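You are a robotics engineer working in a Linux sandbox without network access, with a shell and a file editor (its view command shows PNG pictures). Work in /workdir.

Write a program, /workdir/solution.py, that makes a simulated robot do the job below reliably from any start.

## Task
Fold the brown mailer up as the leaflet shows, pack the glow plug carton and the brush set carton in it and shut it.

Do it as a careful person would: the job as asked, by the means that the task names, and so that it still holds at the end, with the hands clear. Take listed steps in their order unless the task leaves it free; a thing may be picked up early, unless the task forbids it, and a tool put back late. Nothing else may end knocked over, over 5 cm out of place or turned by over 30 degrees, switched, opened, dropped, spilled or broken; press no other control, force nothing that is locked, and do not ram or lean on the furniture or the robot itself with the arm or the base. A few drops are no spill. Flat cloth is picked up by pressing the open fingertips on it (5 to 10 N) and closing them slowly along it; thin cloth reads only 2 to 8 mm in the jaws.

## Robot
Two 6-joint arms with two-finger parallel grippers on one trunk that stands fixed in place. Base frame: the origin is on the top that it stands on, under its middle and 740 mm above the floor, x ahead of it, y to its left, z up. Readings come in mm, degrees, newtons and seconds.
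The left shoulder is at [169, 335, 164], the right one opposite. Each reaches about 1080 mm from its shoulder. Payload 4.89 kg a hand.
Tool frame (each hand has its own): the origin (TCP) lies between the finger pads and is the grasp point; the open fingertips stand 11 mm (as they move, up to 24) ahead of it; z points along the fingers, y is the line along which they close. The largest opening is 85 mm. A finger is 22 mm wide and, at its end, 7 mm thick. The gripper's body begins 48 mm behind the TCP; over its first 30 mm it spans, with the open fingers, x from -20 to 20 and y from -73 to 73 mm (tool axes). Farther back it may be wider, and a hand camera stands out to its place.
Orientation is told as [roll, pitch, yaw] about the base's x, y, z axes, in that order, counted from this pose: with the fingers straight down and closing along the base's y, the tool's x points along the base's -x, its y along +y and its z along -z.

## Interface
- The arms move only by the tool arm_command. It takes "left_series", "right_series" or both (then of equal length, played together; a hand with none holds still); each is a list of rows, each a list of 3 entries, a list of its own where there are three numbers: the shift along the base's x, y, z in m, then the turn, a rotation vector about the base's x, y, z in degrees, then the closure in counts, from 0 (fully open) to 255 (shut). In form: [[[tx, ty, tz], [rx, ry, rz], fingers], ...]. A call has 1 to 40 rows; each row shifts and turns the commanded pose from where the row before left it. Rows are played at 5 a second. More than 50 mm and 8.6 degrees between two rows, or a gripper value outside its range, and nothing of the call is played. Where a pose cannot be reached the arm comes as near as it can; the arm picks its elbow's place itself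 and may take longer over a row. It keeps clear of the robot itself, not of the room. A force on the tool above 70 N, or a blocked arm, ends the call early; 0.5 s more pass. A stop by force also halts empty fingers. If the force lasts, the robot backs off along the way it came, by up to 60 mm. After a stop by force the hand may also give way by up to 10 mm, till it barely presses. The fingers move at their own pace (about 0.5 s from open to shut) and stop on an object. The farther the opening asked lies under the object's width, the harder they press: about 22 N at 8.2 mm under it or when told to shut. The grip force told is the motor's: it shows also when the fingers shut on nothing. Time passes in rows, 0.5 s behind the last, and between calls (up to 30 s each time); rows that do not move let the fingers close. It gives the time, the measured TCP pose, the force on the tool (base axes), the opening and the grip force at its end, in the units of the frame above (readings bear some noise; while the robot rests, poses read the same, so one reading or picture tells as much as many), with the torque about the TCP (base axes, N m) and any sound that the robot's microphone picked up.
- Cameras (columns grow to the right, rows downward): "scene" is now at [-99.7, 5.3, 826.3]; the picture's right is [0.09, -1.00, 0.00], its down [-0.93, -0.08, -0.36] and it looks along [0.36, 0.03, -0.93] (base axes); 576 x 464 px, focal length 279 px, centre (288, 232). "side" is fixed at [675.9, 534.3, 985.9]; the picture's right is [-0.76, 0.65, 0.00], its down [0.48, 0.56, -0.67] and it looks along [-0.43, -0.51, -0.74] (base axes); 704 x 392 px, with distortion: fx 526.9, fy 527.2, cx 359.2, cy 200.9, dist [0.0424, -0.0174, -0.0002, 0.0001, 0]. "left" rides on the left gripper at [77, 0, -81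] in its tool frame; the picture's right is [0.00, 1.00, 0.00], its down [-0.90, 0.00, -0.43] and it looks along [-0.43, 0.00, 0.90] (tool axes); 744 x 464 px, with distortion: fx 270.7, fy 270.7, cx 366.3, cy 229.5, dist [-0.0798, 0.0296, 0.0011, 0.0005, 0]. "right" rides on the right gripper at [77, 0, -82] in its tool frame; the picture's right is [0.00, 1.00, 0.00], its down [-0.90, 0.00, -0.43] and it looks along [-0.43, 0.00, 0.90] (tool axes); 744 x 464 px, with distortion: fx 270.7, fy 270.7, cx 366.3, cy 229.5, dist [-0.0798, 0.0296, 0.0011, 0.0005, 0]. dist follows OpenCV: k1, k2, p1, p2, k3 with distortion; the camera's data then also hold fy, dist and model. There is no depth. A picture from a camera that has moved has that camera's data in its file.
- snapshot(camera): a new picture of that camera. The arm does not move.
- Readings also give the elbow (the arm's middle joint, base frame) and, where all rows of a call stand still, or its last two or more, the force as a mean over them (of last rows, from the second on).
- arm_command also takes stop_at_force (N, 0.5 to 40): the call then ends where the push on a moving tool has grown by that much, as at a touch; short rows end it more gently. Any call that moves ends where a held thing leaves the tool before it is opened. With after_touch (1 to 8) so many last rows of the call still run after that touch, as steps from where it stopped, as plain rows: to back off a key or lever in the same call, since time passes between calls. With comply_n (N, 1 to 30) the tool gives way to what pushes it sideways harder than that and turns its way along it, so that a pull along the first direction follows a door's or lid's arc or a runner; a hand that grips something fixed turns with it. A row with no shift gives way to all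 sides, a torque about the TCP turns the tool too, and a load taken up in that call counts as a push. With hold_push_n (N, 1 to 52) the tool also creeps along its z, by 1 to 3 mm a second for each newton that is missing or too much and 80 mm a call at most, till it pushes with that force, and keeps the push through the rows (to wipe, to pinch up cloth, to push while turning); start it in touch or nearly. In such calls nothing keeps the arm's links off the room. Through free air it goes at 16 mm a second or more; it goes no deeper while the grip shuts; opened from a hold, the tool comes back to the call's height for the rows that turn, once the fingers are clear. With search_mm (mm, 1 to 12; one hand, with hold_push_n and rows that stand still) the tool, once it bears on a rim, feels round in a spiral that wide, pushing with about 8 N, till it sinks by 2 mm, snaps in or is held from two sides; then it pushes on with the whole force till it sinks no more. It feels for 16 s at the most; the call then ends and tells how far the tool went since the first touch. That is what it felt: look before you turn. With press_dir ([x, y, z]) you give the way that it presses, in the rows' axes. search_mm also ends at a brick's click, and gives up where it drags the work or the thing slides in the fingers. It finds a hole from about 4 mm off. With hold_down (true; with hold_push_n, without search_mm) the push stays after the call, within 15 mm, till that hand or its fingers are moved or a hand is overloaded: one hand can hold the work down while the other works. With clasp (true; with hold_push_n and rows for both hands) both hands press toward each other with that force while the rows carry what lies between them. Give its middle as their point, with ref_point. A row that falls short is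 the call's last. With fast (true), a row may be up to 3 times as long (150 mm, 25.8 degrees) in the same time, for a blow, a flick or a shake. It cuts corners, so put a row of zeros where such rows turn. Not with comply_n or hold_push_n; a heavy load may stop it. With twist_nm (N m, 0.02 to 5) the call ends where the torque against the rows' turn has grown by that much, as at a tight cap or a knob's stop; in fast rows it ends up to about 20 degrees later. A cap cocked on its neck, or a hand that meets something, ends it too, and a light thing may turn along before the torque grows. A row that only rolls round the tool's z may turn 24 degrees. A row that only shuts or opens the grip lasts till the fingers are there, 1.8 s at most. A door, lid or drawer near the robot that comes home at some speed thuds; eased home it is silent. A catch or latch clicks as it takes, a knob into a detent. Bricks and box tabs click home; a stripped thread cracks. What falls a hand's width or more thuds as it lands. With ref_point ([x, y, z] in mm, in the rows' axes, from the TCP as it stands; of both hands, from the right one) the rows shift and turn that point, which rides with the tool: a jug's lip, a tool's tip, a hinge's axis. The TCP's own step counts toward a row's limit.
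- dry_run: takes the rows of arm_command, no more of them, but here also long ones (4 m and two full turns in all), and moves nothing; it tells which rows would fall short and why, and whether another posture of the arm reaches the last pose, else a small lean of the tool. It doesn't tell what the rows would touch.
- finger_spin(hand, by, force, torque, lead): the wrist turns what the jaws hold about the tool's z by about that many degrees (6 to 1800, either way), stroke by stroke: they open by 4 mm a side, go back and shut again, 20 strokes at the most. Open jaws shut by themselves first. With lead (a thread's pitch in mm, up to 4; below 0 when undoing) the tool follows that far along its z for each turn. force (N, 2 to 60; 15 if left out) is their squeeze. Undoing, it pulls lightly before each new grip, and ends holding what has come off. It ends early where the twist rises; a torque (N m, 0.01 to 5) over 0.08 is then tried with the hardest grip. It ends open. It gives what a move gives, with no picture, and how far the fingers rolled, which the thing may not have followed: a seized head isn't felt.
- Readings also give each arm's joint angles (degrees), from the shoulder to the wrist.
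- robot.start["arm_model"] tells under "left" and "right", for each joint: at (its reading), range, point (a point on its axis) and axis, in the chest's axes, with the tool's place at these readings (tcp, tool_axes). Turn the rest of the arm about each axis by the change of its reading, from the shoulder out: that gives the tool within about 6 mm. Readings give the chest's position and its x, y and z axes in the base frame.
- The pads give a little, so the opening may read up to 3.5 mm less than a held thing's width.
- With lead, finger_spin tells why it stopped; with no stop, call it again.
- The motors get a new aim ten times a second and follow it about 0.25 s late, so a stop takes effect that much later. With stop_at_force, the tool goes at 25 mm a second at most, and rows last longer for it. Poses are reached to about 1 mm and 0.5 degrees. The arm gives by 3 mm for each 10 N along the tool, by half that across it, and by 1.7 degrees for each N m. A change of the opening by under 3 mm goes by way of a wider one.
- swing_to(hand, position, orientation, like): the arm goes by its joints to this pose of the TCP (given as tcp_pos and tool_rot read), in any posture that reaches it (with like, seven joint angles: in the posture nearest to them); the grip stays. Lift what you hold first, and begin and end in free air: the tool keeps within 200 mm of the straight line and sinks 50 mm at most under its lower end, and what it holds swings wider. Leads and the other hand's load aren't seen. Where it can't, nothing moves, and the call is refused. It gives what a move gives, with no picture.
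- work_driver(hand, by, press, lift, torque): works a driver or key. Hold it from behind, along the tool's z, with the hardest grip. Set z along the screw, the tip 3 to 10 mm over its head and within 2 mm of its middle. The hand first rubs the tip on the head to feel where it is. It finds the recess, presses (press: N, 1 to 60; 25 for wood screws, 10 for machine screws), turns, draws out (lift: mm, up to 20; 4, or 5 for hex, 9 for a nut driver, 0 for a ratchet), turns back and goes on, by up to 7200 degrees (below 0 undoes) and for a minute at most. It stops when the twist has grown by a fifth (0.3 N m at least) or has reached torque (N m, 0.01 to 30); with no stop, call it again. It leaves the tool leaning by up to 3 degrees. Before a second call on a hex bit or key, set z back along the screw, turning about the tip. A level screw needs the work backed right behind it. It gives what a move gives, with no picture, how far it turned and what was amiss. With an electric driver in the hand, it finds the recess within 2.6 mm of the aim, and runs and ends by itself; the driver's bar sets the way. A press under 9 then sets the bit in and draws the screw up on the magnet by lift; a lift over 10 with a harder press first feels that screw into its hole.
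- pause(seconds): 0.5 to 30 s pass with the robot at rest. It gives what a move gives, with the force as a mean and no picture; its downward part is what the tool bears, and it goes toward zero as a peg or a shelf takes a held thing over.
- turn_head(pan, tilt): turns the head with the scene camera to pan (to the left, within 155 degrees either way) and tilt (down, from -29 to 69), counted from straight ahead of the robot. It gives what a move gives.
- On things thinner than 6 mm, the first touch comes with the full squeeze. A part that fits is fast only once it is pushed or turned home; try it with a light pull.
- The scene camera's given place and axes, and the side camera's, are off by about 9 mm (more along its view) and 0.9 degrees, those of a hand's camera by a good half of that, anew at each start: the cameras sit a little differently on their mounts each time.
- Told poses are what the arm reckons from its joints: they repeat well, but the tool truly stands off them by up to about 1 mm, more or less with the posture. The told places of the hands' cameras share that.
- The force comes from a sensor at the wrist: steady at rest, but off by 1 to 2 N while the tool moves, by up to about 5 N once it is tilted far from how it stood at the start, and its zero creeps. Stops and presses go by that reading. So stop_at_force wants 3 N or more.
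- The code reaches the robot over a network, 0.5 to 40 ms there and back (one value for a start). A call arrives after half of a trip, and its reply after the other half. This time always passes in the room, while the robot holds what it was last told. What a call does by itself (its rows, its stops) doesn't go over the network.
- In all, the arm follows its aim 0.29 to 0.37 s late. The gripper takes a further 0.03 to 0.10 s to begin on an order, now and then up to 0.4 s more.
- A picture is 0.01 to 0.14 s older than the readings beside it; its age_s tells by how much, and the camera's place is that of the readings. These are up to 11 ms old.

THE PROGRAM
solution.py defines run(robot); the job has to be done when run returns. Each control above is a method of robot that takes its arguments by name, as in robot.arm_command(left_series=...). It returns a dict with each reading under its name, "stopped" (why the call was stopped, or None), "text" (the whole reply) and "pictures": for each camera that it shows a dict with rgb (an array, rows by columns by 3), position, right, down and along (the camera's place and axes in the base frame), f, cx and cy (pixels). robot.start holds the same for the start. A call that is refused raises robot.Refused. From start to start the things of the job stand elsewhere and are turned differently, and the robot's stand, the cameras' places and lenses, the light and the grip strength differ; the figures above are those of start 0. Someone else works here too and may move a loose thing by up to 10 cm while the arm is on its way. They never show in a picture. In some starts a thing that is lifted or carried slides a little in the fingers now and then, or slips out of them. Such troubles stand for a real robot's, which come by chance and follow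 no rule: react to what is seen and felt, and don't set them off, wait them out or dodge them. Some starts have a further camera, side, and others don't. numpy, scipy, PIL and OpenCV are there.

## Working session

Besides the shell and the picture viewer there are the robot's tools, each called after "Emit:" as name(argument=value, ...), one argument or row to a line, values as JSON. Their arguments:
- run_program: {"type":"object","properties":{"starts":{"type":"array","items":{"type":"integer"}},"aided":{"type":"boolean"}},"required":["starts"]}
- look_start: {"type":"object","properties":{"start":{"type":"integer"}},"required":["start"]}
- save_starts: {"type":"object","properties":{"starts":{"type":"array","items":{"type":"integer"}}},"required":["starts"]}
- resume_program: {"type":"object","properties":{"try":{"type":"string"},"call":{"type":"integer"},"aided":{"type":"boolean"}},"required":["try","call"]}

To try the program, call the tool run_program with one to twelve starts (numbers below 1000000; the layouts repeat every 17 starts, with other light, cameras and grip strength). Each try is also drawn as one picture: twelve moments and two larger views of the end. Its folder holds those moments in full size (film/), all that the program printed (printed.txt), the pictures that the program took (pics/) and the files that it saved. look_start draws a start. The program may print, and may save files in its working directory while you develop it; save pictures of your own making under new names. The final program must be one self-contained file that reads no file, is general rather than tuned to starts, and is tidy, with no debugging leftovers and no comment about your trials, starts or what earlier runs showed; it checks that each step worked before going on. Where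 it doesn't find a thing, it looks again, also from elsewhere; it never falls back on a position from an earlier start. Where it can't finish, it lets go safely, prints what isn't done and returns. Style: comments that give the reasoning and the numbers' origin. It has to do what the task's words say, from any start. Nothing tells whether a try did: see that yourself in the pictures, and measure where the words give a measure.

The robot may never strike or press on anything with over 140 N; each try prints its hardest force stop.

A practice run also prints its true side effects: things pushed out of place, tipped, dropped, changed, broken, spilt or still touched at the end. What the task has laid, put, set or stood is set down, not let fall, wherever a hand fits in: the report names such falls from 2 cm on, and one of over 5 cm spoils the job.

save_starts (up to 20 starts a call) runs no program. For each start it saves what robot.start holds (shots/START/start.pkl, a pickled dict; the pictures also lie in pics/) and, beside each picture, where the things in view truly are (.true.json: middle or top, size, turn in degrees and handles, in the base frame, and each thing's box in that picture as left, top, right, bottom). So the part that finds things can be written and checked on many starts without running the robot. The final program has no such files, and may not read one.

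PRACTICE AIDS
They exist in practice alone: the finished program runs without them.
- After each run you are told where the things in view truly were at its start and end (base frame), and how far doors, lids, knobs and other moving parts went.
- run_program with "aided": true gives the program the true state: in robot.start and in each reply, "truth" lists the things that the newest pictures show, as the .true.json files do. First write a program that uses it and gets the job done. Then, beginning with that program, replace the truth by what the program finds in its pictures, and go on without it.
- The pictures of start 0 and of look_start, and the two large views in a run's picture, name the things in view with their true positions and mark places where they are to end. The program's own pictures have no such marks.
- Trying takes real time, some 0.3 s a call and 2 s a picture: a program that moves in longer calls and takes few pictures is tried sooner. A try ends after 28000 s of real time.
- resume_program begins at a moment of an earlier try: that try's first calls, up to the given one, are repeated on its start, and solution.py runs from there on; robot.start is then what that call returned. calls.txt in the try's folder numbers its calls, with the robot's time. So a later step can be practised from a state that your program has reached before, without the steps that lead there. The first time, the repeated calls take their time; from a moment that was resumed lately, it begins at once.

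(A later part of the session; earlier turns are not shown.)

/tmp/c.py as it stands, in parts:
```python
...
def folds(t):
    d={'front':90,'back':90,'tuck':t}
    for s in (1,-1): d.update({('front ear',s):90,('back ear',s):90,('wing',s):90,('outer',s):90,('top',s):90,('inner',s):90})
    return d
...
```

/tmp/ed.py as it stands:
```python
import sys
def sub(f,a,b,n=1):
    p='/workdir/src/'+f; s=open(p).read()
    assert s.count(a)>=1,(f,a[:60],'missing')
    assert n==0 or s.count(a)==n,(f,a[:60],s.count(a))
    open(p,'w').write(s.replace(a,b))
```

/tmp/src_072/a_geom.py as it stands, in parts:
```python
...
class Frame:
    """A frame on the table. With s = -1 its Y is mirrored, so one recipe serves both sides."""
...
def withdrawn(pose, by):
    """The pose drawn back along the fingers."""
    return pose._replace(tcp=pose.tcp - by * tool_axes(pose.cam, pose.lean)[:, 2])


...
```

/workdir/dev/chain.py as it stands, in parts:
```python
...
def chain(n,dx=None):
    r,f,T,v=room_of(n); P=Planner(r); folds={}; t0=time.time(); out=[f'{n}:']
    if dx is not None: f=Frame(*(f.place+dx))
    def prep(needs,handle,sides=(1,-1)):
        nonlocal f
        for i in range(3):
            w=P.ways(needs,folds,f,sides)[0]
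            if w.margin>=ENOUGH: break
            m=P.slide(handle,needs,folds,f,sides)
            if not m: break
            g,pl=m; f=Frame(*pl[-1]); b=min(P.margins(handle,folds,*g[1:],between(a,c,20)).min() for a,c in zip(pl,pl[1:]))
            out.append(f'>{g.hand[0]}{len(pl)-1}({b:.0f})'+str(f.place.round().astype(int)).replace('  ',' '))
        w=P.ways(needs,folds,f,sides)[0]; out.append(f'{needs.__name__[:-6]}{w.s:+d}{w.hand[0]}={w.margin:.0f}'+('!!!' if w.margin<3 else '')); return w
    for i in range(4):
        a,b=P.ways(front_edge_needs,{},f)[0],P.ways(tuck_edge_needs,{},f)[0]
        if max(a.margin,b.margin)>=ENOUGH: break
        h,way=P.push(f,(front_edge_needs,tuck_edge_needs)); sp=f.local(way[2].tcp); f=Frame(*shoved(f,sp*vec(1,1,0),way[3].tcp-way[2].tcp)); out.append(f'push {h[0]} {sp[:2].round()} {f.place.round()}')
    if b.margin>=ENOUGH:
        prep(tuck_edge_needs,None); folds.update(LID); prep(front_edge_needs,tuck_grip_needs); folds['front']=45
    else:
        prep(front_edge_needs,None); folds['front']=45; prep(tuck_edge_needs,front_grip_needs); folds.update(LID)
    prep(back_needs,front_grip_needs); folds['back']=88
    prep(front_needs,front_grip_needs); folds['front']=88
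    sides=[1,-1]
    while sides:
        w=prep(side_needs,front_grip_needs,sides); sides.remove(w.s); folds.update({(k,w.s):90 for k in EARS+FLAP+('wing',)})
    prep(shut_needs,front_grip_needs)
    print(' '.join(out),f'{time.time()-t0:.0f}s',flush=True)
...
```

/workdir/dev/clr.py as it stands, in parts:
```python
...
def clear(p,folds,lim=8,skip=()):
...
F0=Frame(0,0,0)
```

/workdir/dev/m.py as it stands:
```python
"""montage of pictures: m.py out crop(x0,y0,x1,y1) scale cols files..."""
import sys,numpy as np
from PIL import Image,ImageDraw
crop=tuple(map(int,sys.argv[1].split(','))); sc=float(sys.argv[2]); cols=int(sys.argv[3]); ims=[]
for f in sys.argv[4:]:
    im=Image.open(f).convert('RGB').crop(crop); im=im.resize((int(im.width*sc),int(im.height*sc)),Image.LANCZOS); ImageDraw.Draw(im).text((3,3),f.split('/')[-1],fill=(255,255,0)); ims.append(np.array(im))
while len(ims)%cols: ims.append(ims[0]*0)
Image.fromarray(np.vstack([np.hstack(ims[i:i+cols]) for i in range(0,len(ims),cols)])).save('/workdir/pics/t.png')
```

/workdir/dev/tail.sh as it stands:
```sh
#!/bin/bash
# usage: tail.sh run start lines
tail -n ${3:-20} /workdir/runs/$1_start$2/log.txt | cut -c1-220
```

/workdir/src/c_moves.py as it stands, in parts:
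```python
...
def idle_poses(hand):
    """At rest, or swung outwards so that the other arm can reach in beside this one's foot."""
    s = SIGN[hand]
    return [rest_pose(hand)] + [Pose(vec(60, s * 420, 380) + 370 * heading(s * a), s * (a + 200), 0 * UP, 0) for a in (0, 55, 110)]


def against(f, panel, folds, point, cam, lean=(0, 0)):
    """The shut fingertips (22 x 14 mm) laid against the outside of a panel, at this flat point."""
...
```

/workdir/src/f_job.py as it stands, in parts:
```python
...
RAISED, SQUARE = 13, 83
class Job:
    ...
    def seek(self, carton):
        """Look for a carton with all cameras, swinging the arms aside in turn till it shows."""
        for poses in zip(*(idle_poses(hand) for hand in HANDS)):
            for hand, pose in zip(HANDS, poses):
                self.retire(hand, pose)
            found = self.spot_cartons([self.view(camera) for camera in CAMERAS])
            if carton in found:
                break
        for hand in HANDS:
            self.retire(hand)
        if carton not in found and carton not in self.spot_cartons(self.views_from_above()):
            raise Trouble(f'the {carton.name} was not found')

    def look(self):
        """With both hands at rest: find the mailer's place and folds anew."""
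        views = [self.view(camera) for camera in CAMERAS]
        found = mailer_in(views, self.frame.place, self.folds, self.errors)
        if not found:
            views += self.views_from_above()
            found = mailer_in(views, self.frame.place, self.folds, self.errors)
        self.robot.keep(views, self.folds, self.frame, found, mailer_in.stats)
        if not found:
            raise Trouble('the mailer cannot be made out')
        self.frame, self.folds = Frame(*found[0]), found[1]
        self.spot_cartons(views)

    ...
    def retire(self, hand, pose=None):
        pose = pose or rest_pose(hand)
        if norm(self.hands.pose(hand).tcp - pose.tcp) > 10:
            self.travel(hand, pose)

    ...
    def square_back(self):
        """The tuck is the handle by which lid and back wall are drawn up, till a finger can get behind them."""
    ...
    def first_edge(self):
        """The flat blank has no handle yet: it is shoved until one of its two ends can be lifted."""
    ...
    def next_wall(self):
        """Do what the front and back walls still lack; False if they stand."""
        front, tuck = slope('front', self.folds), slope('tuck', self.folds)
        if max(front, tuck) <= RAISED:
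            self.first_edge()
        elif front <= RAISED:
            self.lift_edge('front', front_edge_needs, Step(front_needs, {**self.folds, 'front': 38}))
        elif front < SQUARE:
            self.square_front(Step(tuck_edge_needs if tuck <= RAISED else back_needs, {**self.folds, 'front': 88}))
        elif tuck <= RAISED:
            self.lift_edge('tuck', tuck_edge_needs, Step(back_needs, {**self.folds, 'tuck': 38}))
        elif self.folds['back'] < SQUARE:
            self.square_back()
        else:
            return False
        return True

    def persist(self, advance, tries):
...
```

```bash
cd /workdir; cat > /tmp/e2.py <<'E'
from ed import sub
sub('f_job.py','''        self.frame, self.folds = Frame(*found[0]), found[1]
''','''        # A flat panel's outline hardly changes with a few degrees, so an untouched crease counts as flat.
        self.frame = Frame(*found[0])
        self.folds = {name: a if self.folds[name] or abs(a) > RAISED else 0 for name, a in found[1].items()}
''')
sub('f_job.py','''        for poses in zip(*(idle_poses(hand) for hand in HANDS)):
            for hand, pose in zip(HANDS, poses):
                self.retire(hand, pose)
''','''        for i in range(4):
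            for hand in sorted(HANDS, key=lambda hand: self.hands.pose(hand).tcp[2]):
                self.retire(hand, idle_poses(hand)[i])
''')
sub('f_job.py','''        if max(front, tuck) <= RAISED:
            self.first_edge()''','''        if self.folds['back'] >= SQUARE:
            return False
        if max(front, tuck) <= RAISED:
            self.first_edge()''')
sub('f_job.py','''        elif front < SQUARE:
''','''        elif front < SQUARE and self.folds['back'] < 30:
''')
sub('f_job.py','''        elif self.folds['back'] < SQUARE:
            self.square_back()
        else:
            return False
        return True
''','''        else:
            self.square_back()
        return True
''')
E
cd /tmp && python3 e2.py
```

```text
(no output)
```

Emit:
run_program(
  starts=[4,12,0,14],
  aided=true,
)

```text
start 4: the program ran to its end; ended at 467 s after 234 calls; force stops 1, the hardest at 70 N; side effects: post box front is still touched; post box right side is still touched; post box right inner is still touched; picture: runs/074_start4/film.png
truly, at the start (base frame, mm): brown mailer middle [242.0, 14.0, 2.0], turned 114.0 degrees; glow plug carton middle [21.0, -252.0, 9.0], turned -81.0 degrees; brown mailer inside top [238.0, 13.0, 3.0], turned 114.0 degrees; brush set carton middle [99.0, 272.0, 10.0], turned 163.0 degrees
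truly, at the end (base frame, mm): brown mailer middle [253.0, 0.0, 2.0], turned -40.0 degrees; glow plug carton middle [319.0, 588.0, 9.0], turned 60.0 degrees; brown mailer inside top [255.0, 3.0, 3.0], turned -40.0 degrees; brush set carton middle [319.0, -488.0, 10.0], turned -120.0 degrees; brown mailer right inner wall middle [312.0, -50.0, 33.0], turned to -5.0 degrees (shut 90.0, open 0.0); brown mailer right outer wall middle [325.0, -60.0, 34.0], turned to 84.9 degrees (shut 90.0, open 0.0); brown mailer right wall top middle [325.0, -61.0, 63.0], turned to 158.9 degrees (shut 90.0, open 0.0); brown mailer front wall middle [218.0, -42.0, 34.0], turned to 90.0 degrees (shut 90.0, open 0.0); brown mailer left front ear middle [127.0, 18.0, 33.0], turned to -31.0 degrees (shut 90.0, open 0.0); brown mailer right back ear middle [381.0, -9.0, 30.0], turned to -44.0 degrees (shut 90.0, open 0.0); brown mailer right lid wing middle [378.0, -11.0, 118.0], turned to 0.1 degrees (shut 90.0, open 0.0); brown mailer back wall middle [290.0, 45.0, 34.0], turned to 80.7 degrees (shut 90.0, open 0.0); brown mailer left outer wall middle [158.0, 79.0, 2.0], turned to 0.8 degrees (shut 90.0, open 0.0); brown mailer right front ear middle [273.0, -118.0, 33.0], turned to -82.0 degrees (shut 90.0, open 0.0); brown mailer lid middle [298.0, 55.0, 118.0], turned to 1.0 degrees (shut 90.0, open 0.0); brown mailer left wall top middle [130.0, 102.0, 3.0], turned to 1.2 degrees (shut 90.0, open 0.0)
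truly, parts that move: brown mailer right front ear turns from 90 (shut) to 0 (open) degrees: -0 at the start, -140 to -0 on the way, -82 at the end; brown mailer right inner wall turns from 90 (shut) to 0 (open) degrees: 0 at the start, -5.2 to 10.7 on the way, -5 at the end; brown mailer right wall top turns from 90 (shut) to 0 (open) degrees: 0 at the start, -0.9 to 158.9 on the way, 158.9 at the end; brown mailer front wall turns from 90 (shut) to 0 (open) degrees: 0 at the start, 0 to 155.9 on the way, 90 at the end; brown mailer right outer wall turns from 90 (shut) to 0 (open) degrees: -0 at the start, -0.6 to 85.7 on the way, 84.9 at the end; brown mailer left inner wall turns from 90 (shut) to 0 (open) degrees: 0 at the start, 0 to 0.8 on the way, 0.8 at the end; brown mailer left wall top turns from 90 (shut) to 0 (open) degrees: 0 at the start, 0 to 1.2 on the way, 1.2 at the end; brown mailer left outer wall turns from 90 (shut) to 0 (open) degrees: -0 at the start, -0 to 5.7 on the way, 0.8 at the end
#188 saved walls
#233 466s r3 tip[ 31.6 -81.2  27.5] F[-0.3 -2.2  7.3] w26.0 oF[ 0.3 -0.   1.8] el151 j7 -16 stopped in row 3 (right hand): the force on the tool passed its limit at 70 N (the readings are from after t
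TROUBLE the right arm was stopped: stopped in row 3 (right hand): the force on the tool passed its limit at 70 N (the readings are from after the stop); the commanded pose is now the measured one

start 12: the program ran to its end; ended at 269 s after 201 calls; force stops 0; side effects: none; picture: runs/074_start12/film.png
truly, at the start (base frame, mm): brown mailer middle [168.0, 50.0, 2.0], turned -101.0 degrees; glow plug carton middle [295.0, 311.0, 9.0], turned -126.0 degrees; brown mailer inside top [172.0, 50.0, 3.0], turned -101.0 degrees; brush set carton middle [22.0, -226.0, 10.0], turned -38.0 degrees; leaflet middle [571.0, 148.0, 133.0], turned -87.0 degrees; pen pot middle [710.0, 500.0, 49.0], turned -90.0 degrees; brown mailer tuck flap middle [416.0, 2.0, 2.0], turned to -0.0 degrees (shut 90.0, open 0.0); brown mailer lid middle [337.0, 18.0, 2.0], turned to -0.0 degrees (shut 90.0, open 0.0); brown mailer right lid wing middle [317.0, -84.0, 2.0], turned to 0.0 degrees (shut 90.0, open 0.0); brown mailer left lid wing middle [356.0, 119.0, 2.0], turned to 0.0 degrees (shut 90.0, open 0.0); brown mailer left inner wall middle [206.0, 241.0, 2.0], turned to 0.0 degrees (shut 90.0, open 0.0); notebook middle [660.0, -320.0, 7.0], turned -102.0 degrees
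truly, at the end (base frame, mm): brown mailer middle [238.0, 67.0, 2.0], turned -20.0 degrees; glow plug carton middle [359.0, -509.0, 9.0], turned 140.0 degrees; brown mailer inside top [239.0, 71.0, 3.0], turned -20.0 degrees; brush set carton middle [362.0, 510.0, 10.0], turned -140.0 degrees; brown mailer front wall middle [211.0, -6.0, 23.0], turned to 40.7 degrees (shut 90.0, open 0.0); brown mailer left front ear middle [107.0, 33.0, 22.0], turned to 0.0 degrees (shut 90.0, open 0.0); brown mailer right front ear middle [316.0, -44.0, 22.0], turned to 0.1 degrees (shut 90.0, open 0.0); brown mailer left outer wall middle [122.0, 110.0, 2.0], turned to 0.0 degrees (shut 90.0, open 0.0); brown mailer left wall top middle [88.0, 122.0, 2.0], turned to 0.0 degrees (shut 90.0, open 0.0); brown mailer right outer wall middle [354.0, 25.0, 2.0], turned to 0.0 degrees (shut 90.0, open 0.0); brown mailer left inner wall middle [55.0, 134.0, 2.0], turned to 0.0 degrees (shut 90.0, open 0.0); brown mailer right wall top middle [387.0, 13.0, 2.0], turned to 0.0 degrees (shut 90.0, open 0.0); brown mailer back wall middle [268.0, 149.0, 2.0], turned to 0.0 degrees (shut 90.0, open 0.0); brown mailer left back ear middle [162.0, 186.0, 2.0], turned to 0.0 degrees (shut 90.0, open 0.0); brown mailer right inner wall middle [420.0, 0.0, 2.0], turned to -0.0 degrees (shut 90.0, open 0.0); brown mailer right back ear middle [371.0, 109.0, 2.0], turned to 0.1 degrees (shut 90.0, open 0.0)
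truly, parts that move: brown mailer tuck flap turns from 90 (shut) to 0 (open) degrees: -0 at the start, -0 to 65.9 on the way, 33.7 at the end; brown mailer lid turns from 90 (shut) to 0 (open) degrees: -0 at the start, -0.2 to 5.3 on the way, 0.3 at the end; brown mailer right lid wing turns from 90 (shut) to 0 (open) degrees: 0 at the start, 0 to 0.1 on the way, 0.1 at the end; brown mailer left lid wing turns from 90 (shut) to 0 (open) degrees: 0 at the start, 0 to 0.1 on the way, 0 at the end; brown mailer left inner wall turns from 90 (shut) to 0 (open) degrees: 0 at the start, 0 to 0 on the way, 0 at the end; brown mailer left back ear turns from 90 (shut) to 0 (open) degrees: 0 at the start, 0 to 0 on the way, 0 at the end; brown mailer left wall top turns from 90 (shut) to 0 (open) degrees: 0 at the start, 0 to 0.1 on the way, 0 at the end; brown mailer left outer wall turns from 90 (shut) to 0 (open) degrees: -0 at the start, -0.1 to 0.1 on the way, 0 at the end
mishap: the left arm finds no way to where it should go
mishap: the left arm finds no way to where it should go
#201 268s l6 tip[-157.5   25.5  177.6] F[0.8 0.7 0.3] w54.0 oF[1.5 0.5 0. ] el90 j7 -124 left hand out of reach, approached as far as the arm can: row 2 (row 2: the arm would meet the other arm; short
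TROUBLE the left arm fell short

start 0: the program ran to its end; ended at 494 s after 282 calls; force stops 0; side effects: post box is still touched; post box front is still touched; post box flap is still touched; picture: runs/074_start0/film.png
truly, at the start (base frame, mm): brown mailer middle [277.0, 49.0, 2.0], turned 80.0 degrees; glow plug carton middle [171.0, -321.0, 9.0], turned -67.0 degrees; brown mailer inside top [273.0, 49.0, 3.0], turned 80.0 degrees; brush set carton middle [103.0, 297.0, 10.0], turned 42.0 degrees; brown mailer left front ear middle [340.0, -76.0, 2.0], turned to -0.0 degrees (shut 90.0, open 0.0); brown mailer front wall middle [362.0, 33.0, 2.0], turned to 0.0 degrees (shut 90.0, open 0.0); brown mailer left outer wall middle [254.0, -73.0, 2.0], turned to -0.0 degrees (shut 90.0, open 0.0)
truly, at the end (base frame, mm): brown mailer middle [267.0, 17.0, 2.0], turned -30.0 degrees; glow plug carton middle [338.0, 549.0, 9.0], turned 60.0 degrees; brown mailer inside top [269.0, 21.0, 3.0], turned -30.0 degrees; brush set carton middle [342.0, -554.0, 10.0], turned -60.0 degrees; brown mailer front wall middle [239.0, -30.0, 34.0], turned to 89.7 degrees (shut 90.0, open 0.0); brown mailer right lid wing middle [359.0, 8.0, 120.0], turned to 77.5 degrees (shut 90.0, open 0.0); brown mailer right inner wall middle [324.0, -16.0, 72.0], turned to 33.2 degrees (shut 90.0, open 0.0); brown mailer right wall top middle [354.0, -33.0, 67.0], turned to 63.4 degrees (shut 90.0, open 0.0); brown mailer left front ear middle [140.0, 13.0, 33.0], turned to -32.9 degrees (shut 90.0, open 0.0); brown mailer right outer wall middle [351.0, -32.0, 34.0], turned to 78.8 degrees (shut 90.0, open 0.0); brown mailer right front ear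 middle [327.0, -53.0, 33.0], turned to 88.6 degrees (shut 90.0, open 0.0); brown mailer left outer wall middle [160.0, 79.0, 2.0], turned to 0.6 degrees (shut 90.0, open 0.0); brown mailer right back ear middle [359.0, 1.0, 35.0], turned to 87.7 degrees (shut 90.0, open 0.0); brown mailer lid middle [298.0, 71.0, 119.0], turned to 1.8 degrees (shut 90.0, open 0.0); brown mailer back wall middle [295.0, 66.0, 34.0], turned to 85.2 degrees (shut 90.0, open 0.0); brown mailer left wall top middle [129.0, 97.0, 2.0], turned to 0.5 degrees (shut 90.0, open 0.0)
truly, parts that move: brown mailer left front ear turns from 90 (shut) to 0 (open) degrees: -0 at the start, -63 to -0 on the way, -32.9 at the end; brown mailer front wall turns from 90 (shut) to 0 (open) degrees: 0 at the start, 0 to 156.4 on the way, 89.7 at the end; brown mailer left outer wall turns from 90 (shut) to 0 (open) degrees: -0 at the start, -0.6 to 6.7 on the way, 0.6 at the end; brown mailer right inner wall turns from 90 (shut) to 0 (open) degrees: 0 at the start, 0 to 66.1 on the way, 33.2 at the end; brown mailer right wall top turns from 90 (shut) to 0 (open) degrees: 0 at the start, 0 to 97.2 on the way, 63.4 at the end; brown mailer right front ear turns from 90 (shut) to 0 (open) degrees: -0 at the start, -63 to 150.2 on the way, 88.6 at the end; brown mailer right outer wall turns from 90 (shut) to 0 (open) degrees: -0 at the start, -2.9 to 90.2 on the way, 78.8 at the end; brown mailer right back ear turns from 90 (shut) to 0 (open) degrees: 0 at the start, -65.5 to 143.9 on the way, 87.7 at the end
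#45 47s l22 tip[ 48.4 382.8 100.3] F[-0.7 -0.8 -0.5] w76.4 oF[ 0.9  0.7 -0.2] el98 j7 2 stopped in row 22 (left hand): the arm was blocked (arm near the robot's body)
#49 59s r25 tip[ 65.5 563.1 283.6] F[-1.3  0.2 -0.6] w0.0 oF[-1.1 -1.5 -2.6] el125 j7 -46 right hand out of reach, approached as far as the arm can: row 15 (row 15: the arm would meet the robot's body
#246 saved walls
#255 434s r17 tip[ 26.4 -55.5  31.2] F[-0.4 -4.6 -0.9] w0.0 oF[-0.5  7.9 16.6] el127 j7 -47 the left wrist leant on something, up to 10 N
TROUBLE no click

start 14: the program ran to its end; ended at 434 s after 214 calls; force stops 0; side effects: post box is still touched; post box front is still touched; picture: runs/074_start14/film.png
truly, at the start (base frame, mm): brown mailer middle [119.0, -154.0, 2.0], turned -103.0 degrees; glow plug carton middle [140.0, 260.0, 9.0], turned -116.0 degrees; brown mailer inside top [123.0, -155.0, 3.0], turned -103.0 degrees; brush set carton middle [289.0, -406.0, 10.0], turned -130.0 degrees; leaflet middle [519.0, -133.0, 133.0], turned -99.0 degrees; brown mailer left lid wing middle [309.0, -90.0, 2.0], turned to 0.0 degrees (shut 90.0, open 0.0); brown mailer tuck flap middle [365.0, -209.0, 2.0], turned to -0.0 degrees (shut 90.0, open 0.0); pen pot middle [710.0, 300.0, 49.0], turned -90.0 degrees
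truly, at the end (base frame, mm): brown mailer middle [206.0, 78.0, 2.0], turned -49.0 degrees; glow plug carton middle [362.0, -511.0, 9.0], turned 140.0 degrees; brown mailer inside top [209.0, 81.0, 3.0], turned -49.0 degrees; brush set carton middle [289.0, -406.0, 10.0], turned -130.0 degrees; brown mailer front wall middle [165.0, 43.0, 34.0], turned to 90.0 degrees (shut 90.0, open 0.0); brown mailer right inner wall middle [275.0, 0.0, 72.0], turned to 1.9 degrees (shut 90.0, open 0.0); brown mailer left front ear middle [85.0, 115.0, 33.0], turned to -30.7 degrees (shut 90.0, open 0.0); brown mailer right wall top middle [294.0, -21.0, 51.0], turned to 94.5 degrees (shut 90.0, open 0.0); brown mailer right lid wing middle [332.0, 52.0, 117.0], turned to 1.0 degrees (shut 90.0, open 0.0); brown mailer left outer wall middle [124.0, 171.0, 2.0], turned to 0.9 degrees (shut 90.0, open 0.0); brown mailer right outer wall middle [281.0, -7.0, 25.0], turned to 46.2 degrees (shut 90.0, open 0.0); brown mailer right front ear middle [208.0, -41.0, 33.0], turned to -82.0 degrees (shut 90.0, open 0.0); brown mailer back wall middle [251.0, 118.0, 34.0], turned to 79.6 degrees (shut 90.0, open 0.0); brown mailer lid middle [264.0, 130.0, 117.0], turned to -3.0 degrees (shut 90.0, open 0.0); brown mailer left wall top middle [100.0, 198.0, 3.0], turned to 1.0 degrees (shut 90.0, open 0.0); brown mailer right back ear middle [332.0, 47.0, 30.0], turned to -37.4 degrees (shut 90.0, open 0.0)
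truly, parts that move: brown mailer left lid wing turns from 90 (shut) to 0 (open) degrees: 0 at the start, 0 to 0.1 on the way, 0.1 at the end; brown mailer tuck flap turns from 90 (shut) to 0 (open) degrees: -0 at the start, -14.2 to 76 on the way, 16.3 at the end; brown mailer right lid wing turns from 90 (shut) to 0 (open) degrees: 0 at the start, 0 to 1.2 on the way, 1 at the end; brown mailer lid turns from 90 (shut) to 0 (open) degrees: -0 at the start, -17 to 5.9 on the way, -3 at the end; brown mailer right back ear turns from 90 (shut) to 0 (open) degrees: 0 at the start, -70.6 to 0.1 on the way, -37.4 at the end; brown mailer back wall turns from 90 (shut) to 0 (open) degrees: -0 at the start, -0 to 160.2 on the way, 79.6 at the end; brown mailer left back ear turns from 90 (shut) to 0 (open) degrees: 0 at the start, -70.6 to 0.2 on the way, -34.9 at the end; brown mailer left wall top turns from 90 (shut) to 0 (open) degrees: 0 at the start, 0 to 1 on the way, 1 at the end
mishap: no place was found where the arms can do the next step
#178 saved walls
TROUBLE no click
```

```bash
cd /workdir; grep -E "look|needs|slide|mishap|push" runs/074_start12/log.txt | cut -c1-170 | tail -n +6; dev/tail.sh 074 12 32 | cut -c1-170 | uniq -f1 -c | tail -22; echo; grep -v dry_run runs/074_start0/log.txt | cut -c1-150 | tail -34
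```

```text
slide Way(margin=np.float64(25.0), hand='left', s=-1, option=(40,)) [[169.0, 49.0, -11.0], [144.0, 54.0, 10.0], [216.0, 54.0, 50.0], [234.0, 72.0, 60.0]]
#102 look tuck=36 at[224.  56.  59.] err[-0.4 -0.9] 0.4
front_edge_needs Way(margin=np.float64(23.664980051551154), hand='right', s=1, option=(-28, 180)) [223.5  56.2  59.4]
#130 look front=42/0 tuck=36 at[223.  56.  59.] err[-0.3 -1.2] 0.4
slide Way(margin=np.float64(25.0), hand='left', s=-1, option=(-26,)) [[223.0, 56.0, 59.0], [234.0, 54.0, 70.0]]
mishap: the left arm finds no way to where it should go
#185 look front=41 tuck=36 at[238.  67.  70.] err[ 0.4 -0.2] -0.1
front_needs Way(margin=np.float64(17.5), hand='right', s=-1, option=(0, 90)) [238.4  67.3  69.9]
mishap: the left arm finds no way to where it should go
      1 #183 scene front=41 at[238.0, 67.0, 2.0] 70 tilt0
      1 #184 left front=41 at[238.0, 67.0, 2.0] 70 tilt0
      1 #185 right front=41 at[238.0, 67.0, 2.0] 70 tilt0
      1 #185 look front=41 tuck=36 at[238.  67.  70.] err[ 0.4 -0.2] -0.1
      1 front_needs Way(margin=np.float64(17.5), hand='right', s=-1, option=(0, 90)) [238.4  67.3  69.9]
      1 #186 dry_run  fall short: row 1, 2, 3 (row 1: the arm would meet the other arm; short by 54.0 mm and 0.0 degrees; another posture of the arm reaches the last pose)
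      1 #187 dry_run short: row 1, 2, 3, 4, 5 (row 1: the arm would meet the other arm; short by 51.0 mm and 0.0 degrees; another posture of the arm reaches the last pose)
      1 #188 dry_run rt: row 1, 2, 3, 4, 5, 6 (row 1: the arm would meet the other arm; short by 78.0 mm and 0.0 degrees; another posture of the arm reaches the last pose)
      1 #189 dry_run  fall short: row 1, 2, 3 (row 1: the arm would meet the other arm; short by 54.0 mm and 0.0 degrees; another posture of the arm reaches the last pose)
      1 #190 dry_run short: row 1, 2, 3, 4, 5 (row 1: the arm would meet the other arm; short by 51.0 mm and 0.0 degrees; another posture of the arm reaches the last pose)
      1 #191 dry_run uld fall short: row 1, 2 (row 1: the arm would meet the other arm; short by 54.0 mm and 0.0 degrees; another posture of the arm reaches the last pose)
      1 #192 dry_run  fall short: row 1, 2, 3 (row 1: the arm would meet the other arm; short by 51.0 mm and 0.0 degrees; another posture of the arm reaches the last pose)
      1 #193 dry_run short: row 1, 2, 3, 4, 5 (row 1: the arm would meet the other arm; short by 78.0 mm and 0.0 degrees; another posture of the arm reaches the last pose)
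      1 #194 dry_run  fall short: row 1, 2, 3 (row 1: the arm would meet the other arm; short by 54.0 mm and 0.0 degrees; another posture of the arm reaches the last pose)
      1 #195 dry_run short: row 1, 2, 3, 4, 5 (row 1: the arm would meet the other arm; short by 51.0 mm and 0.0 degrees; another posture of the arm reaches the last pose)
      1 #196 dry_run  fall short: row 1, 2, 3 (row 1: the arm would meet the other arm; short by 54.0 mm and 0.0 degrees; another posture of the arm reaches the last pose)
      1 #197 dry_run w 1, 2, 3, 4, 5, 6, 7, 8 (row 1: the arm would meet the other arm; short by 51.0 mm and 0.0 degrees; another posture of the arm reaches the last pose)
      1 #198 dry_run rt: row 1, 2, 3, 4, 5, 6 (row 1: the arm would meet the other arm; short by 78.0 mm and 0.0 degrees; another posture of the arm reaches the last pose)
      1 #199 dry_run  row 1, 2, 3, 4, 5, 6, 7 (row 1: the arm would meet the other arm; short by 78.0 mm and 0.0 degrees; another posture of the arm reaches the last pose)
      1 #200 dry_run , 2, 3, 4, 5, 6, 7, 8, 9 (row 1: the arm would meet the other arm; short by 78.0 mm and 0.0 degrees; another posture of the arm reaches the last pose)
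      1 mishap: the left arm finds no way to where it should go
      1 #201 268s l6 tip[-157.5   25.5  177.6] F[0.8 0.7 0.3] w54.0 oF[1.5 0.5 0. ] el90 j7 -124 left hand out of reach, approached as far as the arm can: row 2 (row 2: the arm w

side_needs Way(margin=np.float64(22.367920008624367), hand='right', s=-1, option=()) [267.5  15.8  59.2]
#248 419s l17 tip[-91.9  51.6 130.3] F[ 0.3 -0.4  0.9] w32.0 oF[-0.7 -0.6 -1.4] el118 j7 28 
#249 421s l7 tip[-55.4  50.9   8.3] F[-0.3 -0.7  1.9] w32.0 oF[-1.3 -1.1 -1.5] el130 j7 24 
#250 422s l1 tip[-55.4  50.7   7.3] F[ 0.2 -0.8  1. ] w2.8 oF[-0.8 -1.3 -0.9] el130 j7 24 
#251 423s l4 tip[-55.2  50.7   6.2] F[ 2.9  4.3 23. ] w2.8 oF[-0.6 -1.1 -0.8] el130 j7 24 
#253 428s r22 tip[  73.  -194.7   76.6] F[-0.2 -1.8 -0.9] w0.0 oF[ 2.   3.7 22.8] el106 j7 -57 
#254 430s r2 tip[  92.5 -148.5   28. ] F[ 0.1 -0.8 -1. ] w0.0 oF[ 1.5  3.2 22.6] el110 j7 -51 
#255 434s r17 tip[ 26.4 -55.5  31.2] F[-0.4 -4.6 -0.9] w0.0 oF[-0.5  7.9 16.6] el127 j7 -47 the left wrist leant on something, up to 10 N
#256 pause {'seconds': 6}
#257 scene be-=144 front=90 fe+=-33 w-=100 back=86 fe-=-33 lid=2 at[263.0, 19.0, 2.0] 60 tilt0
#258 442s r7 tip[   0.3 -163.7   80. ] F[ 0.4 -0.6 -1.3] w0.0 oF[-1.1  5.4 15.9] el119 j7 -60 
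#260 445s r11 tip[-104.4 -182.8   90.8] F[-0.6 -1.2 -0.7] w0.0 oF[-1.2  4.4 14.6] el128 j7 -57 
#261 446s r2 tip[ -95.1 -153.4   27.3] F[-1.1 -0.4 -0.3] w0.0 oF[-0.9  4.5 14.6] el134 j7 -53 
#262 450s r17 tip[-25.1 -62.6  28.2] F[-0.2 -2.2 -1.2] w0.0 oF[-1.1  4.7 14. ] el131 j7 -36 
#263 pause {'seconds': 6}
#264 scene fe-=150 front=90 fe+=-33 be-=84 w-=76 back=88 at[263.0, 18.0, 2.0] 60 tilt0
#265 458s r7 tip[ -32.6 -144.6   91.3] F[-0.2  0.3 -1.3] w0.0 oF[-0.4  3.7 14.6] el123 j7 -46 
#266 460s l7 tip[-53.2  47.8  13.3] F[-0.1 -0.5 -0.3] w2.8 oF[ 0.   0.4 -1. ] el135 j7 26 
#267 scene front=88 fe+=-33 fe-=88 o-=-3 o+=7 be-=84 w-=58 back=90 be+=-30 at[263.0, 19.0, 16.0] 59 tilt8
#269 463s r11 tip[ -19.8 -257.5  107.8] F[-0.1  0.2 -0.4] w0.0 oF[ 0.1 -1.2  0.2] el111 j7 -51 
#270 465s r7 tip[ -19.6 -231.1   10.9] F[-1.4 -1.2 -0.7] w0.0 oF[ 0.6 -0.7  0.4] el120 j7 -49 
#271 467s l7 tip[-54.9  44.5   3.3] F[ 2.5  5.  21.8] w2.8 oF[-1.1 -2.1 -1.6] el131 j7 24 
#272 470s r11 tip[ -20.1 -121.9   94.1] F[-0.5 -1.8 -0.2] w29.6 oF[ 1.6  3.5 20.3] el123 j7 -38 
#273 473s r10 tip[-19.8 -91.1  52.5] F[ 0.1 -0.1  4.6] w36.8 oF[ 2.4  4.9 22.6] el130 j7 -26 
#274 scene t-=69 i-=6 fe-=89 o-=86 front=90 fe+=-33 be-=89 w-=151 back=82 lid=4 at[264.0, 18.0, 2.0] 59 tilt0
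#275 475s r8 tip[ 28.  -84.7  34.9] F[-5.4 -1.4 13.4] w58.0 oF[ 1.3  3.2 19.9] el144 j7 -23 
#276 483s r9 tip[ 27.6 -90.2  37.6] F[-3.4  1.6  4.1] w63.6 oF[ 2.2  2.7 18.5] el144 j7 -24 
#277 scene t-=97 be-=89 o-=88 i-=9 front=90 fe-=89 fe+=-33 w-=77 back=86 lid=2 at[265.0, 18.0, 2.0] 59 tilt0
#278 485s r5 tip[ 25.6 -90.8  31.6] F[-4.3 -0.2 32. ] w72.0 oF[ 2.   2.3 18.8] el145 j7 -24 
#279 486s r3 tip[ 25.3 -90.6  30.6] F[-8.6 -0.1 44.9] w72.0 oF[ 2.   3.2 20.8] el145 j7 -24 
#280 487s r3 tip[ 24.1 -89.1  24.7] F[-16.1   8.3  40.3] w72.0 oF[ 2.2  0.5 19.1] el146 j7 -23 
clicks 0
#281 494s r7 tip[-12.4 -90.5 100.1] F[-0.9  0.2 -0.8] w30.8 oF[ 3.2 -3.3 17.8] el126 j7 -23 
#282 scene front=90 w-=78 i-=33 t-=63 fe+=-33 o-=79 fe-=89 be-=88 lid=2 back=85 at[267.0, 17.0, 2.0] 60 tilt0
```

```bash
cd /workdir; ls runs/074_start0/pics | grep png | tail -8 | tr '\n' ' '; python3 dev/m.py 190,110,400,290 2.2 3 runs/074_start0/pics/{257,264,267,274,277,282}_scene.png; grep -l "clicks [2-9]" runs/*/log.txt runs/*/printed.txt 2>/dev/null | tail -5
```

```text
277_left.png 278_right.png 290_scene.png 297_scene.png 300_scene.png 307_scene.png 310_scene.png 315_scene.png runs/050_start12/printed.txtTraceback (most recent call last):
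  File "/workdir/dev/m.py", line 6, in <module>
    im=Image.open(f).convert('RGB').crop(crop); im=im.resize((int(im.width*sc),int(im.height*sc)),Image.LANCZOS); ImageDraw.Draw(im).text((3,3),f.split('/')[-1],fill=(255,255,0)); ims.append(np.array(im))
       ~~~~~~~~~~^^^
    fp = builtins.open(filename, "rb")
FileNotFoundError: [Errno 2] No such file or directory: 'runs/074_start0/pics/257_scene.png'
```

View /workdir/pics/t.png

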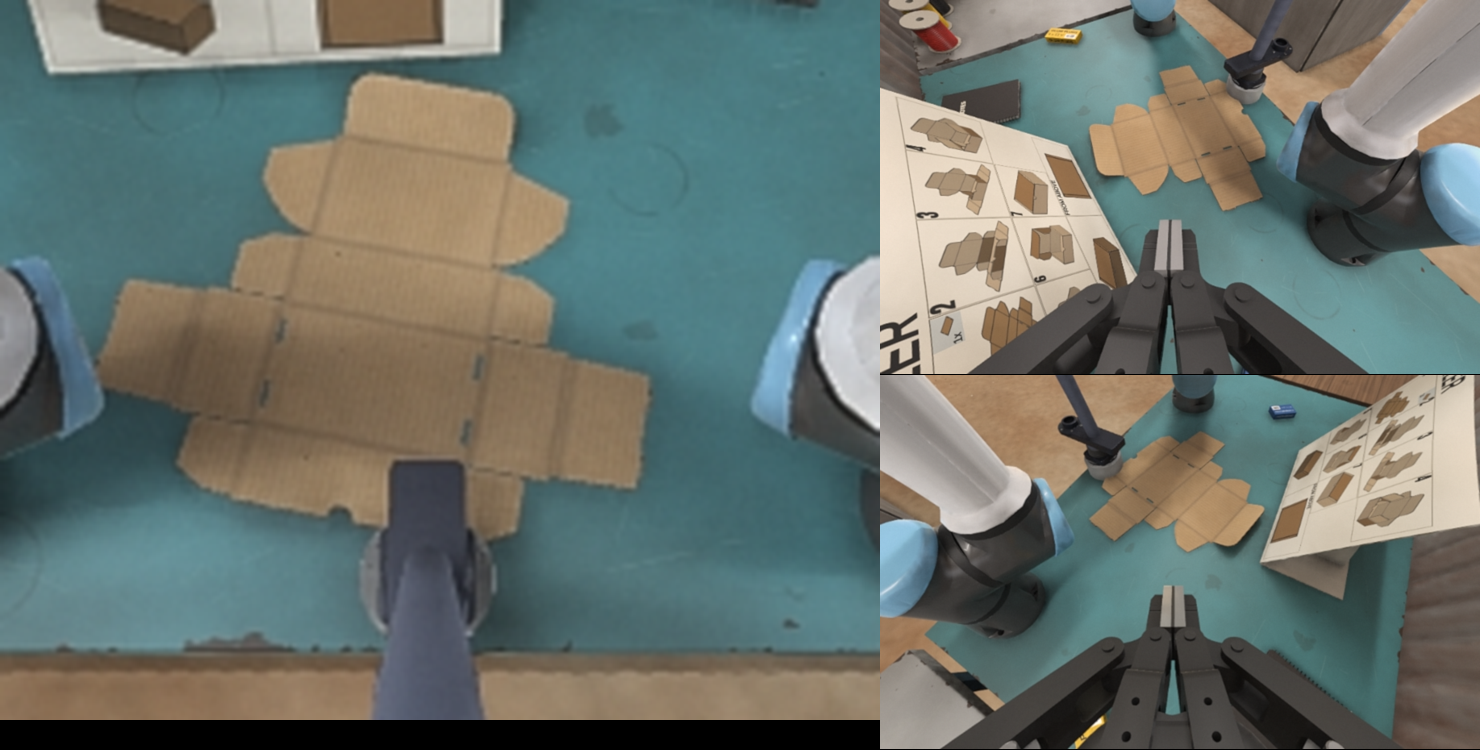

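```bash
cd /workdir; python3 dev/m.py 190,110,400,290 2.0 3 runs/074_start0/pics/{290,297,300,307,310,315}_scene.png; grep -l -i "click" runs/0[4-7]*/log.txt | tail -5; grep -v dry_run $(grep -l -i "click" runs/0[4-6]*/log.txt | tail -1) | cut -c1-150 | grep -m1 -B22 -A2 -i click
```

```text
runs/046_start12/log.txt
runs/050_start12/log.txt
runs/074_start0/log.txt
runs/074_start14/log.txt
#1 scene front=90 i+=91 o+=90 t+=88 be+=89 fe-=92 be-=89 back=86 at[236.0, 49.0, 2.0] 35 tilt0
#2 371s l7 tip[-54.8  53.6  13.8] F[-0.9 -0.2 -0.2] w2.8 oF[ 0.4  1.2 -0.3] el147 j7 -2 
#3 scene front=90 i+=91 o+=90 t+=88 fe-=92 be+=89 be-=89 back=86 at[234.0, 51.0, 17.0] 35 tilt8
#4 373s r10 tip[ -19.4 -255.   108.1] F[0.7 0.5 0.5] w0.0 oF[-0.7  0.1  0.4] el134 j7 -32 
#5 376s r7 tip[ -19.5 -228.6   10.8] F[ 0.   0.2 -0.2] w0.0 oF[-0.3 -0.3  0.4] el143 j7 -27 
#6 378s l7 tip[-53.5  49.2   5.6] F[ 1.4  9.7 26.9] w2.8 oF[ 0.1 -1.1  0. ] el141 j7 -2 
#7 scene i-=5 front=90 i+=91 o+=90 t+=88 t-=6 be+=89 o-=10 back=86 fe-=92 w+=10 lid=2 at[235.0, 50.0, 2.0] 35 tilt0
#8 380s r11 tip[ -19.5 -117.7   93.6] F[ 0.6 -0.8  0.4] w30.0 oF[ 1.   7.9 25.8] el137 j7 -9 
#9 scene i-=8 front=90 t-=12 i+=91 o+=90 t+=88 o-=82 fe-=92 be+=89 be-=89 back=86 at[235.0, 50.0, 2.0] 35 tilt0
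#10 382s r4 tip[-19.4 -86.1  82.7] F[ 0.4 -1.7  2.5] w30.0 oF[ 1.4  7.4 26.1] el135 j7 0 
#11 scene i-=15 t-=40 front=90 i+=91 o+=90 fe-=92 o-=90 t+=88 be-=90 be+=89 back=86 at[236.0, 50.0, 2.0] 35 tilt0
#12 383s r3 tip[-20.1 -79.5  64.2] F[ 1.1 -0.7  3.2] w30.0 oF[ 1.   6.9 24.9] el136 j7 3 
#13 scene t-=84 i-=13 front=90 fe-=92 o-=90 i+=91 o+=90 t+=88 be-=90 be+=89 back=86 at[236.0, 50.0, 2.0] 35 tilt0
#14 385s r3 tip[-20.5 -85.   52.1] F[-0.6  2.   5.6] w30.4 oF[ 0.5  6.6 25.1] el135 j7 6 
#15 scene t-=99 fe-=92 o-=90 i-=35 front=90 i+=91 o+=90 be-=90 t+=88 be+=89 back=86 at[236.0, 50.0, 2.0] 35 tilt0
#16 387s r8 tip[ 29.7 -80.2  26. ] F[-1.2  2.3  1.5] w34.8 oF[ 2.1  4.8 23.2] el145 j7 10 
#17 scene i-=60 o-=89 be-=89 t-=98 fe-=90 front=90 i+=91 o+=90 t+=88 be+=90 back=89 at[237.0, 52.0, 2.0] 37 tilt0
#18 390s r9 tip[ 25.7 -90.   28.6] F[-3.5  2.1 -4.8] w9.6 oF[ 3.1 -0.1 21. ] el146 j7 9 
#19 scene i-=110 o-=90 be-=90 t-=70 fe-=90 front=90 i+=91 o+=90 t+=88 be+=90 back=89 at[238.0, 50.0, 2.0] 36 tilt0
#20 391s r5 tip[ 28.5 -87.5  23.3] F[-4.6  0.7 28.1] w9.6 oF[ 3.2 -0.7 19.8] el146 j7 9 heard: click, click
#21 scene i-=99 o-=90 be-=90 t-=81 fe-=90 front=90 i+=91 o+=90 t+=88 be+=90 back=89 at[238.0, 50.0, 2.0] 36 tilt0
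#22 393s r3 tip[ 29.2 -87.5  17.9] F[-4.7  1.  29.5] w9.6 oF[ 3.  -0.6 21.1] el146 j7 9 
```

View /workdir/pics/t.png

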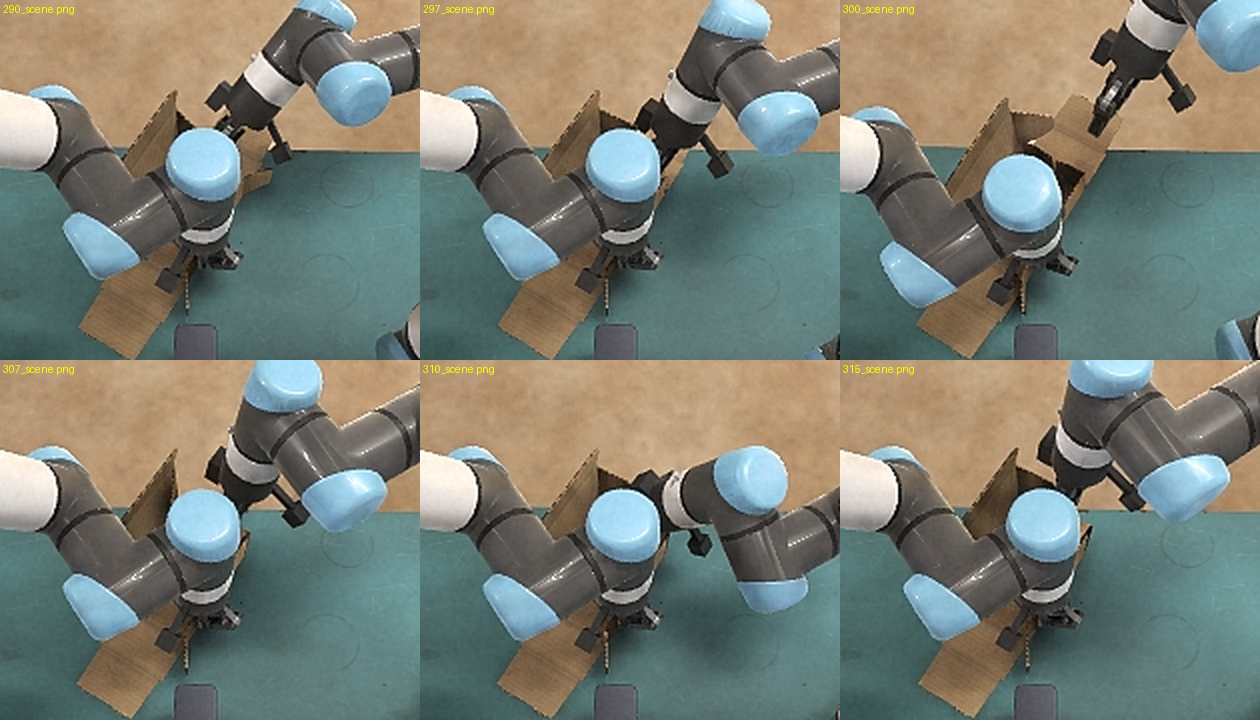

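```bash
cd /workdir; cat dev/clr.py; grep -n -A14 "def gripper\|def hull\|def body" dev/geo.py | head -50; grep -v dry_run runs/074_start4/log.txt | cut -c1-130 | grep -A14 side_needs | tail -11; grep -v dry_run runs/074_start12/log.txt | cut -c1-170 | grep -A9 "^slide" | tail -10
```

```text
"""clearance of the gripper's point cloud from the panels"""
import sys; sys.path.insert(0,'/workdir/dev')
from dbg import *
from geo import cloud
def pdist(P,n,T):
    R,t=T[n]; q=(P-t)@R; out=np.array(PANELS[n].outline,float); e=np.roll(out,-1,0)-out
    d=q[:,None,:2]-out; k=np.clip((d*e).sum(-1)/(e*e).sum(-1),0,1); de=np.linalg.norm(d-k[...,None]*e,axis=-1).min(1)
    cr=d[...,0]*e[:,1]-d[...,1]*e[:,0]; de[(cr>0).all(1)|(cr<0).all(1)]=0
    return np.hypot(de,q[:,2]-1.5).min()-1.5
def wcloud(p): R=tool_axes(p.cam,p.lean); return {k:p.tcp+v@R.T for k,v in cloud(p.w).items()}
def clear(p,folds,lim=8,skip=()):
    T=placed(folds); out=[]
    for k,P in wcloud(p).items():
        if P[:,2].min()<lim and k!='pad': out.append((round(P[:,2].min()),k+'-table'))
        for n in PANELS:
            if n in skip: continue
            d=pdist(P,n,T)
            if d<lim: out.append((round(d),k+'-'+short(n)))
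    return ' '.join(f'{b}:{a}' for a,b in sorted(out))
def between(p,q):
    from scipy.spatial import cKDTree
    return round(cKDTree(np.vstack(list(wcloud(p).values()))).query(np.vstack(list(wcloud(q).values())))[0].min())
F0=Frame(0,0,0)
#204 408s l4 tip[-54.7  49.7   7.5] F[ 2.1  7.  26.2] w2.9 oF[-0.6 -0.4  2.4] el131 j7 18 
#206 413s r21 tip[  72.7 -194.8   77.8] F[-0.9 -0.1  3.2] w0.0 oF[ 2.2  6.3 25.8] el118 j7 -53 
#207 414s r2 tip[  92.2 -148.6   28.8] F[-0.2 -0.3  2.7] w0.0 oF[ 1.3  4.6 24.1] el122 j7 -46 
#208 418s r17 tip[ 26.6 -55.7  31.4] F[-0.7 -1.4  2.6] w0.0 oF[-2.1  6.3 21.9] el137 j7 -39 
#209 pause {'seconds': 6}
#210 scene front=90 be-=-32 fe+=-31 back=92 fe-=-32 be+=-32 at[250.0, 0.0, 2.0] 50 tilt0
#211 426s r7 tip[   3.5 -156.6   80.3] F[-0.  -0.4  2.2] w0.0 oF[-1.4  4.8 22.3] el130 j7 -57 
#213 429s r11 tip[ -99.3 -180.9   91.1] F[-1.2  0.4  0.7] w0.0 oF[-1.6  3.2 19.8] el137 j7 -54 
#214 430s r2 tip[ -90.2 -150.8   28. ] F[-1.   0.4  0.6] w0.0 oF[-1.9  3.6 20.5] el144 j7 -49 
#215 434s r17 tip[-26.2 -57.2  26.6] F[-13.2   2.1  -1.3] w0.0 oF[14.8  5.1 22. ] el139 j7 -29 
#216 pause {'seconds': 6}
slide Way(margin=np.float64(25.0), hand='left', s=-1, option=(-26,)) [[223.0, 56.0, 59.0], [234.0, 54.0, 70.0]]
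#132 253s l38 tip[-110.    24.1   80.9] F[0.3 0.7 0.7] w45.2 oF[1.2 1.2 0.2] el109 j7 -134 
#133 255s l9 tip[-65.9  24.5  28.9] F[ 1.7  3.9 14.7] w6.0 oF[0.9 0.8 0. ] el117 j7 -136 
#134 257s l3 tip[-65.    1.4  31.9] F[0.1 2.4 3.1] w3.2 oF[ 0.7  0.9 -0.2] el113 j7 -130 
#135 258s l1 tip[-65.3   1.3  31.8] F[0.2 2.1 6.3] w2.8 oF[1.  0.8 0. ] el112 j7 -129 
#136 260s l5 tip[-97.9  -5.2  92.2] F[ 0.5  1.1 -0.4] w30.0 oF[ 1.1  1.1 -0.2] el104 j7 -127 
mishap: the left arm finds no way to where it should go
#152 263s l6 tip[-141.   -13.1  172.9] F[0.8 1.3 0.1] w42.0 oF[ 1.4  0.8 -0.1] el91 j7 -125 
#183 scene front=41 at[238.0, 67.0, 2.0] 70 tilt0
#184 left front=41 at[238.0, 67.0, 2.0] 70 tilt0
```

```bash
cd /workdir; grep -n -A16 "def cloud" dev/geo.py; cat > /tmp/c.py <<'E'
import sys; sys.path.insert(0,'/workdir/dev')
from clr import *
base={'front':90,'back':92,'tuck':15,**{(e,s):-35 for e in EARS for s in (1,-1)}}
def show(ear,x,r,leanf,angles,folds):
    for a in angles:
        fo={**folds,(ear,1):a}
        p=against(F0,(ear,1),fo,(x,87+r),180,leanf(a))
        print(a,withdrawn(p,-24).tcp,clear(p,fo,12))
show('back ear',82,40,lambda a:(-18,42),(-45,-25,0,30,60,90,120,153),base)
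print()
show('back ear',78,42,lambda a:(-18,np.interp(a,(0,60),(55,42))),(-45,-25,0,30,60,90,120,153),base)
print()
show('front ear',-80,40,lambda a:(-8,25),(-45,-25,0,30,60,90,120,153),{**base,('back ear',1):88})
E
python3 /tmp/c.py
```

```text
40:def cloud(w):
41-    w=round(w)
42-    if w in _c: return _c[w]
43-    t=tipd(w); h=w/2; parts={}
44-    side=lambda P: np.vstack([P,P*A(1,-1,1)])
45-    parts['pad']=side(boxpts((-11,11),(h,h+7),(t-37.5,t),4))
46-    kn=(62+h/4,-62)
47-    parts['link']=side(np.vstack([bar((h+10,t-30),(h+25,t-51),13,6),bar((h+7,t-51),(13,-78),19.5,6),bar((h+25,t-51),(kn[0]-6,kn[1]),13,6),bar((kn[0]-6,kn[1]),(31,-84),13,6)]))
48-    ring=np.array([(43*cosd(a),43*sind(a),z) for a in range(0,360,12) for z in np.arange(-290,-79,8)])
49-    parts['body']=np.vstack([boxpts((-20,20),(-30,30),(-80,-48),7),ring])
50-    parts['cam']=boxpts((45,97),(-21,21),(-112,-72),7)
51-    _c[w]=parts; return parts
52-def dist(P,n,T):
53-    R,t=T[n]; q=(P-t)@R; out=np.array(PAN[n][3],float); e=np.roll(out,-1,0)-out
54-    d=q[:,None,:2]-out; k=np.clip((d*e).sum(-1)/(e*e).sum(-1),0,1); de=np.linalg.norm(d-k[...,None]*e,axis=-1).min(1)
55-    cr=d[...,0]*e[:,1]-d[...,1]*e[:,0]; de[(cr>0).all(1)|(cr<0).all(1)]=0
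56-    return np.hypot(de,q[:,2]-1.5).min()-1.5
-45 [ 94.9 101.5  30.7] link-be+:-1 link-w+:-1 pad-be+:-1 body-w+:1
-25 [ 86.7 115.2  30.4] link-be+:-1 link-w+:-1 pad-be+:-1 body-w+:11
0 [ 68.9 126.8  29.8] pad-be+:-1 link-w+:0 link-be+:1
30 [ 45.6 128.6  29. ] pad-be+:0 link-be+:4
60 [ 24.8 117.7  28.2] pad-be+:0 link-be+:11
90 [13.2 94.7 27.8] pad-be+:0
120 [13.5 75.4 27.8] pad-be+:0
153 [24.1 56.7 28.2] pad-be+:0 cam-fe+:5 link-be+:10

-45 [ 96.5 102.9  26.8] link-be+:-1 pad-be+:-1 link-w+:1
-25 [ 87.5 117.1  26.5] link-be+:-1 pad-be+:-1 link-w+:10
0 [ 69.1 128.7  25.8] pad-be+:-1 link-be+:2
30 [ 44.6 130.2  25. ] pad-be+:0 link-be+:7
60 [ 23.2 118.7  24.2] pad-be+:0 link-be+:11
90 [11.3 94.7 23.8] pad-be+:0
120 [11.9 74.4 23.8] pad-be+:0
153 [23.3 54.9 24.2] pad-be+:0 cam-fe+:1 link-be+:10

-45 [-93.9 103.5  27.2] link-fe+:-1 pad-fe+:-1
-25 [-84.5 116.7  27.2] link-fe+:0 pad-fe+:0
0 [-66.6 126.8  27.2] pad-fe+:0 link-fe+:2
30 [-45.9 128.4  27.2] pad-fe+:0 link-fe+:6
60 [-25.3 117.3  27.2] pad-fe+:0 link-fe+:8
90 [-13.9  95.   27.2] pad-fe+:0 link-fe+:3 pad-be+:4 link-be+:12
120 [-12.9  78.   27.2] link-fe+:-1 pad-fe+:0 pad-be+:4 link-be+:7
153 [-22.9  57.8  27.2] link-fe+:-1 pad-fe+:0 link-front:4
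```

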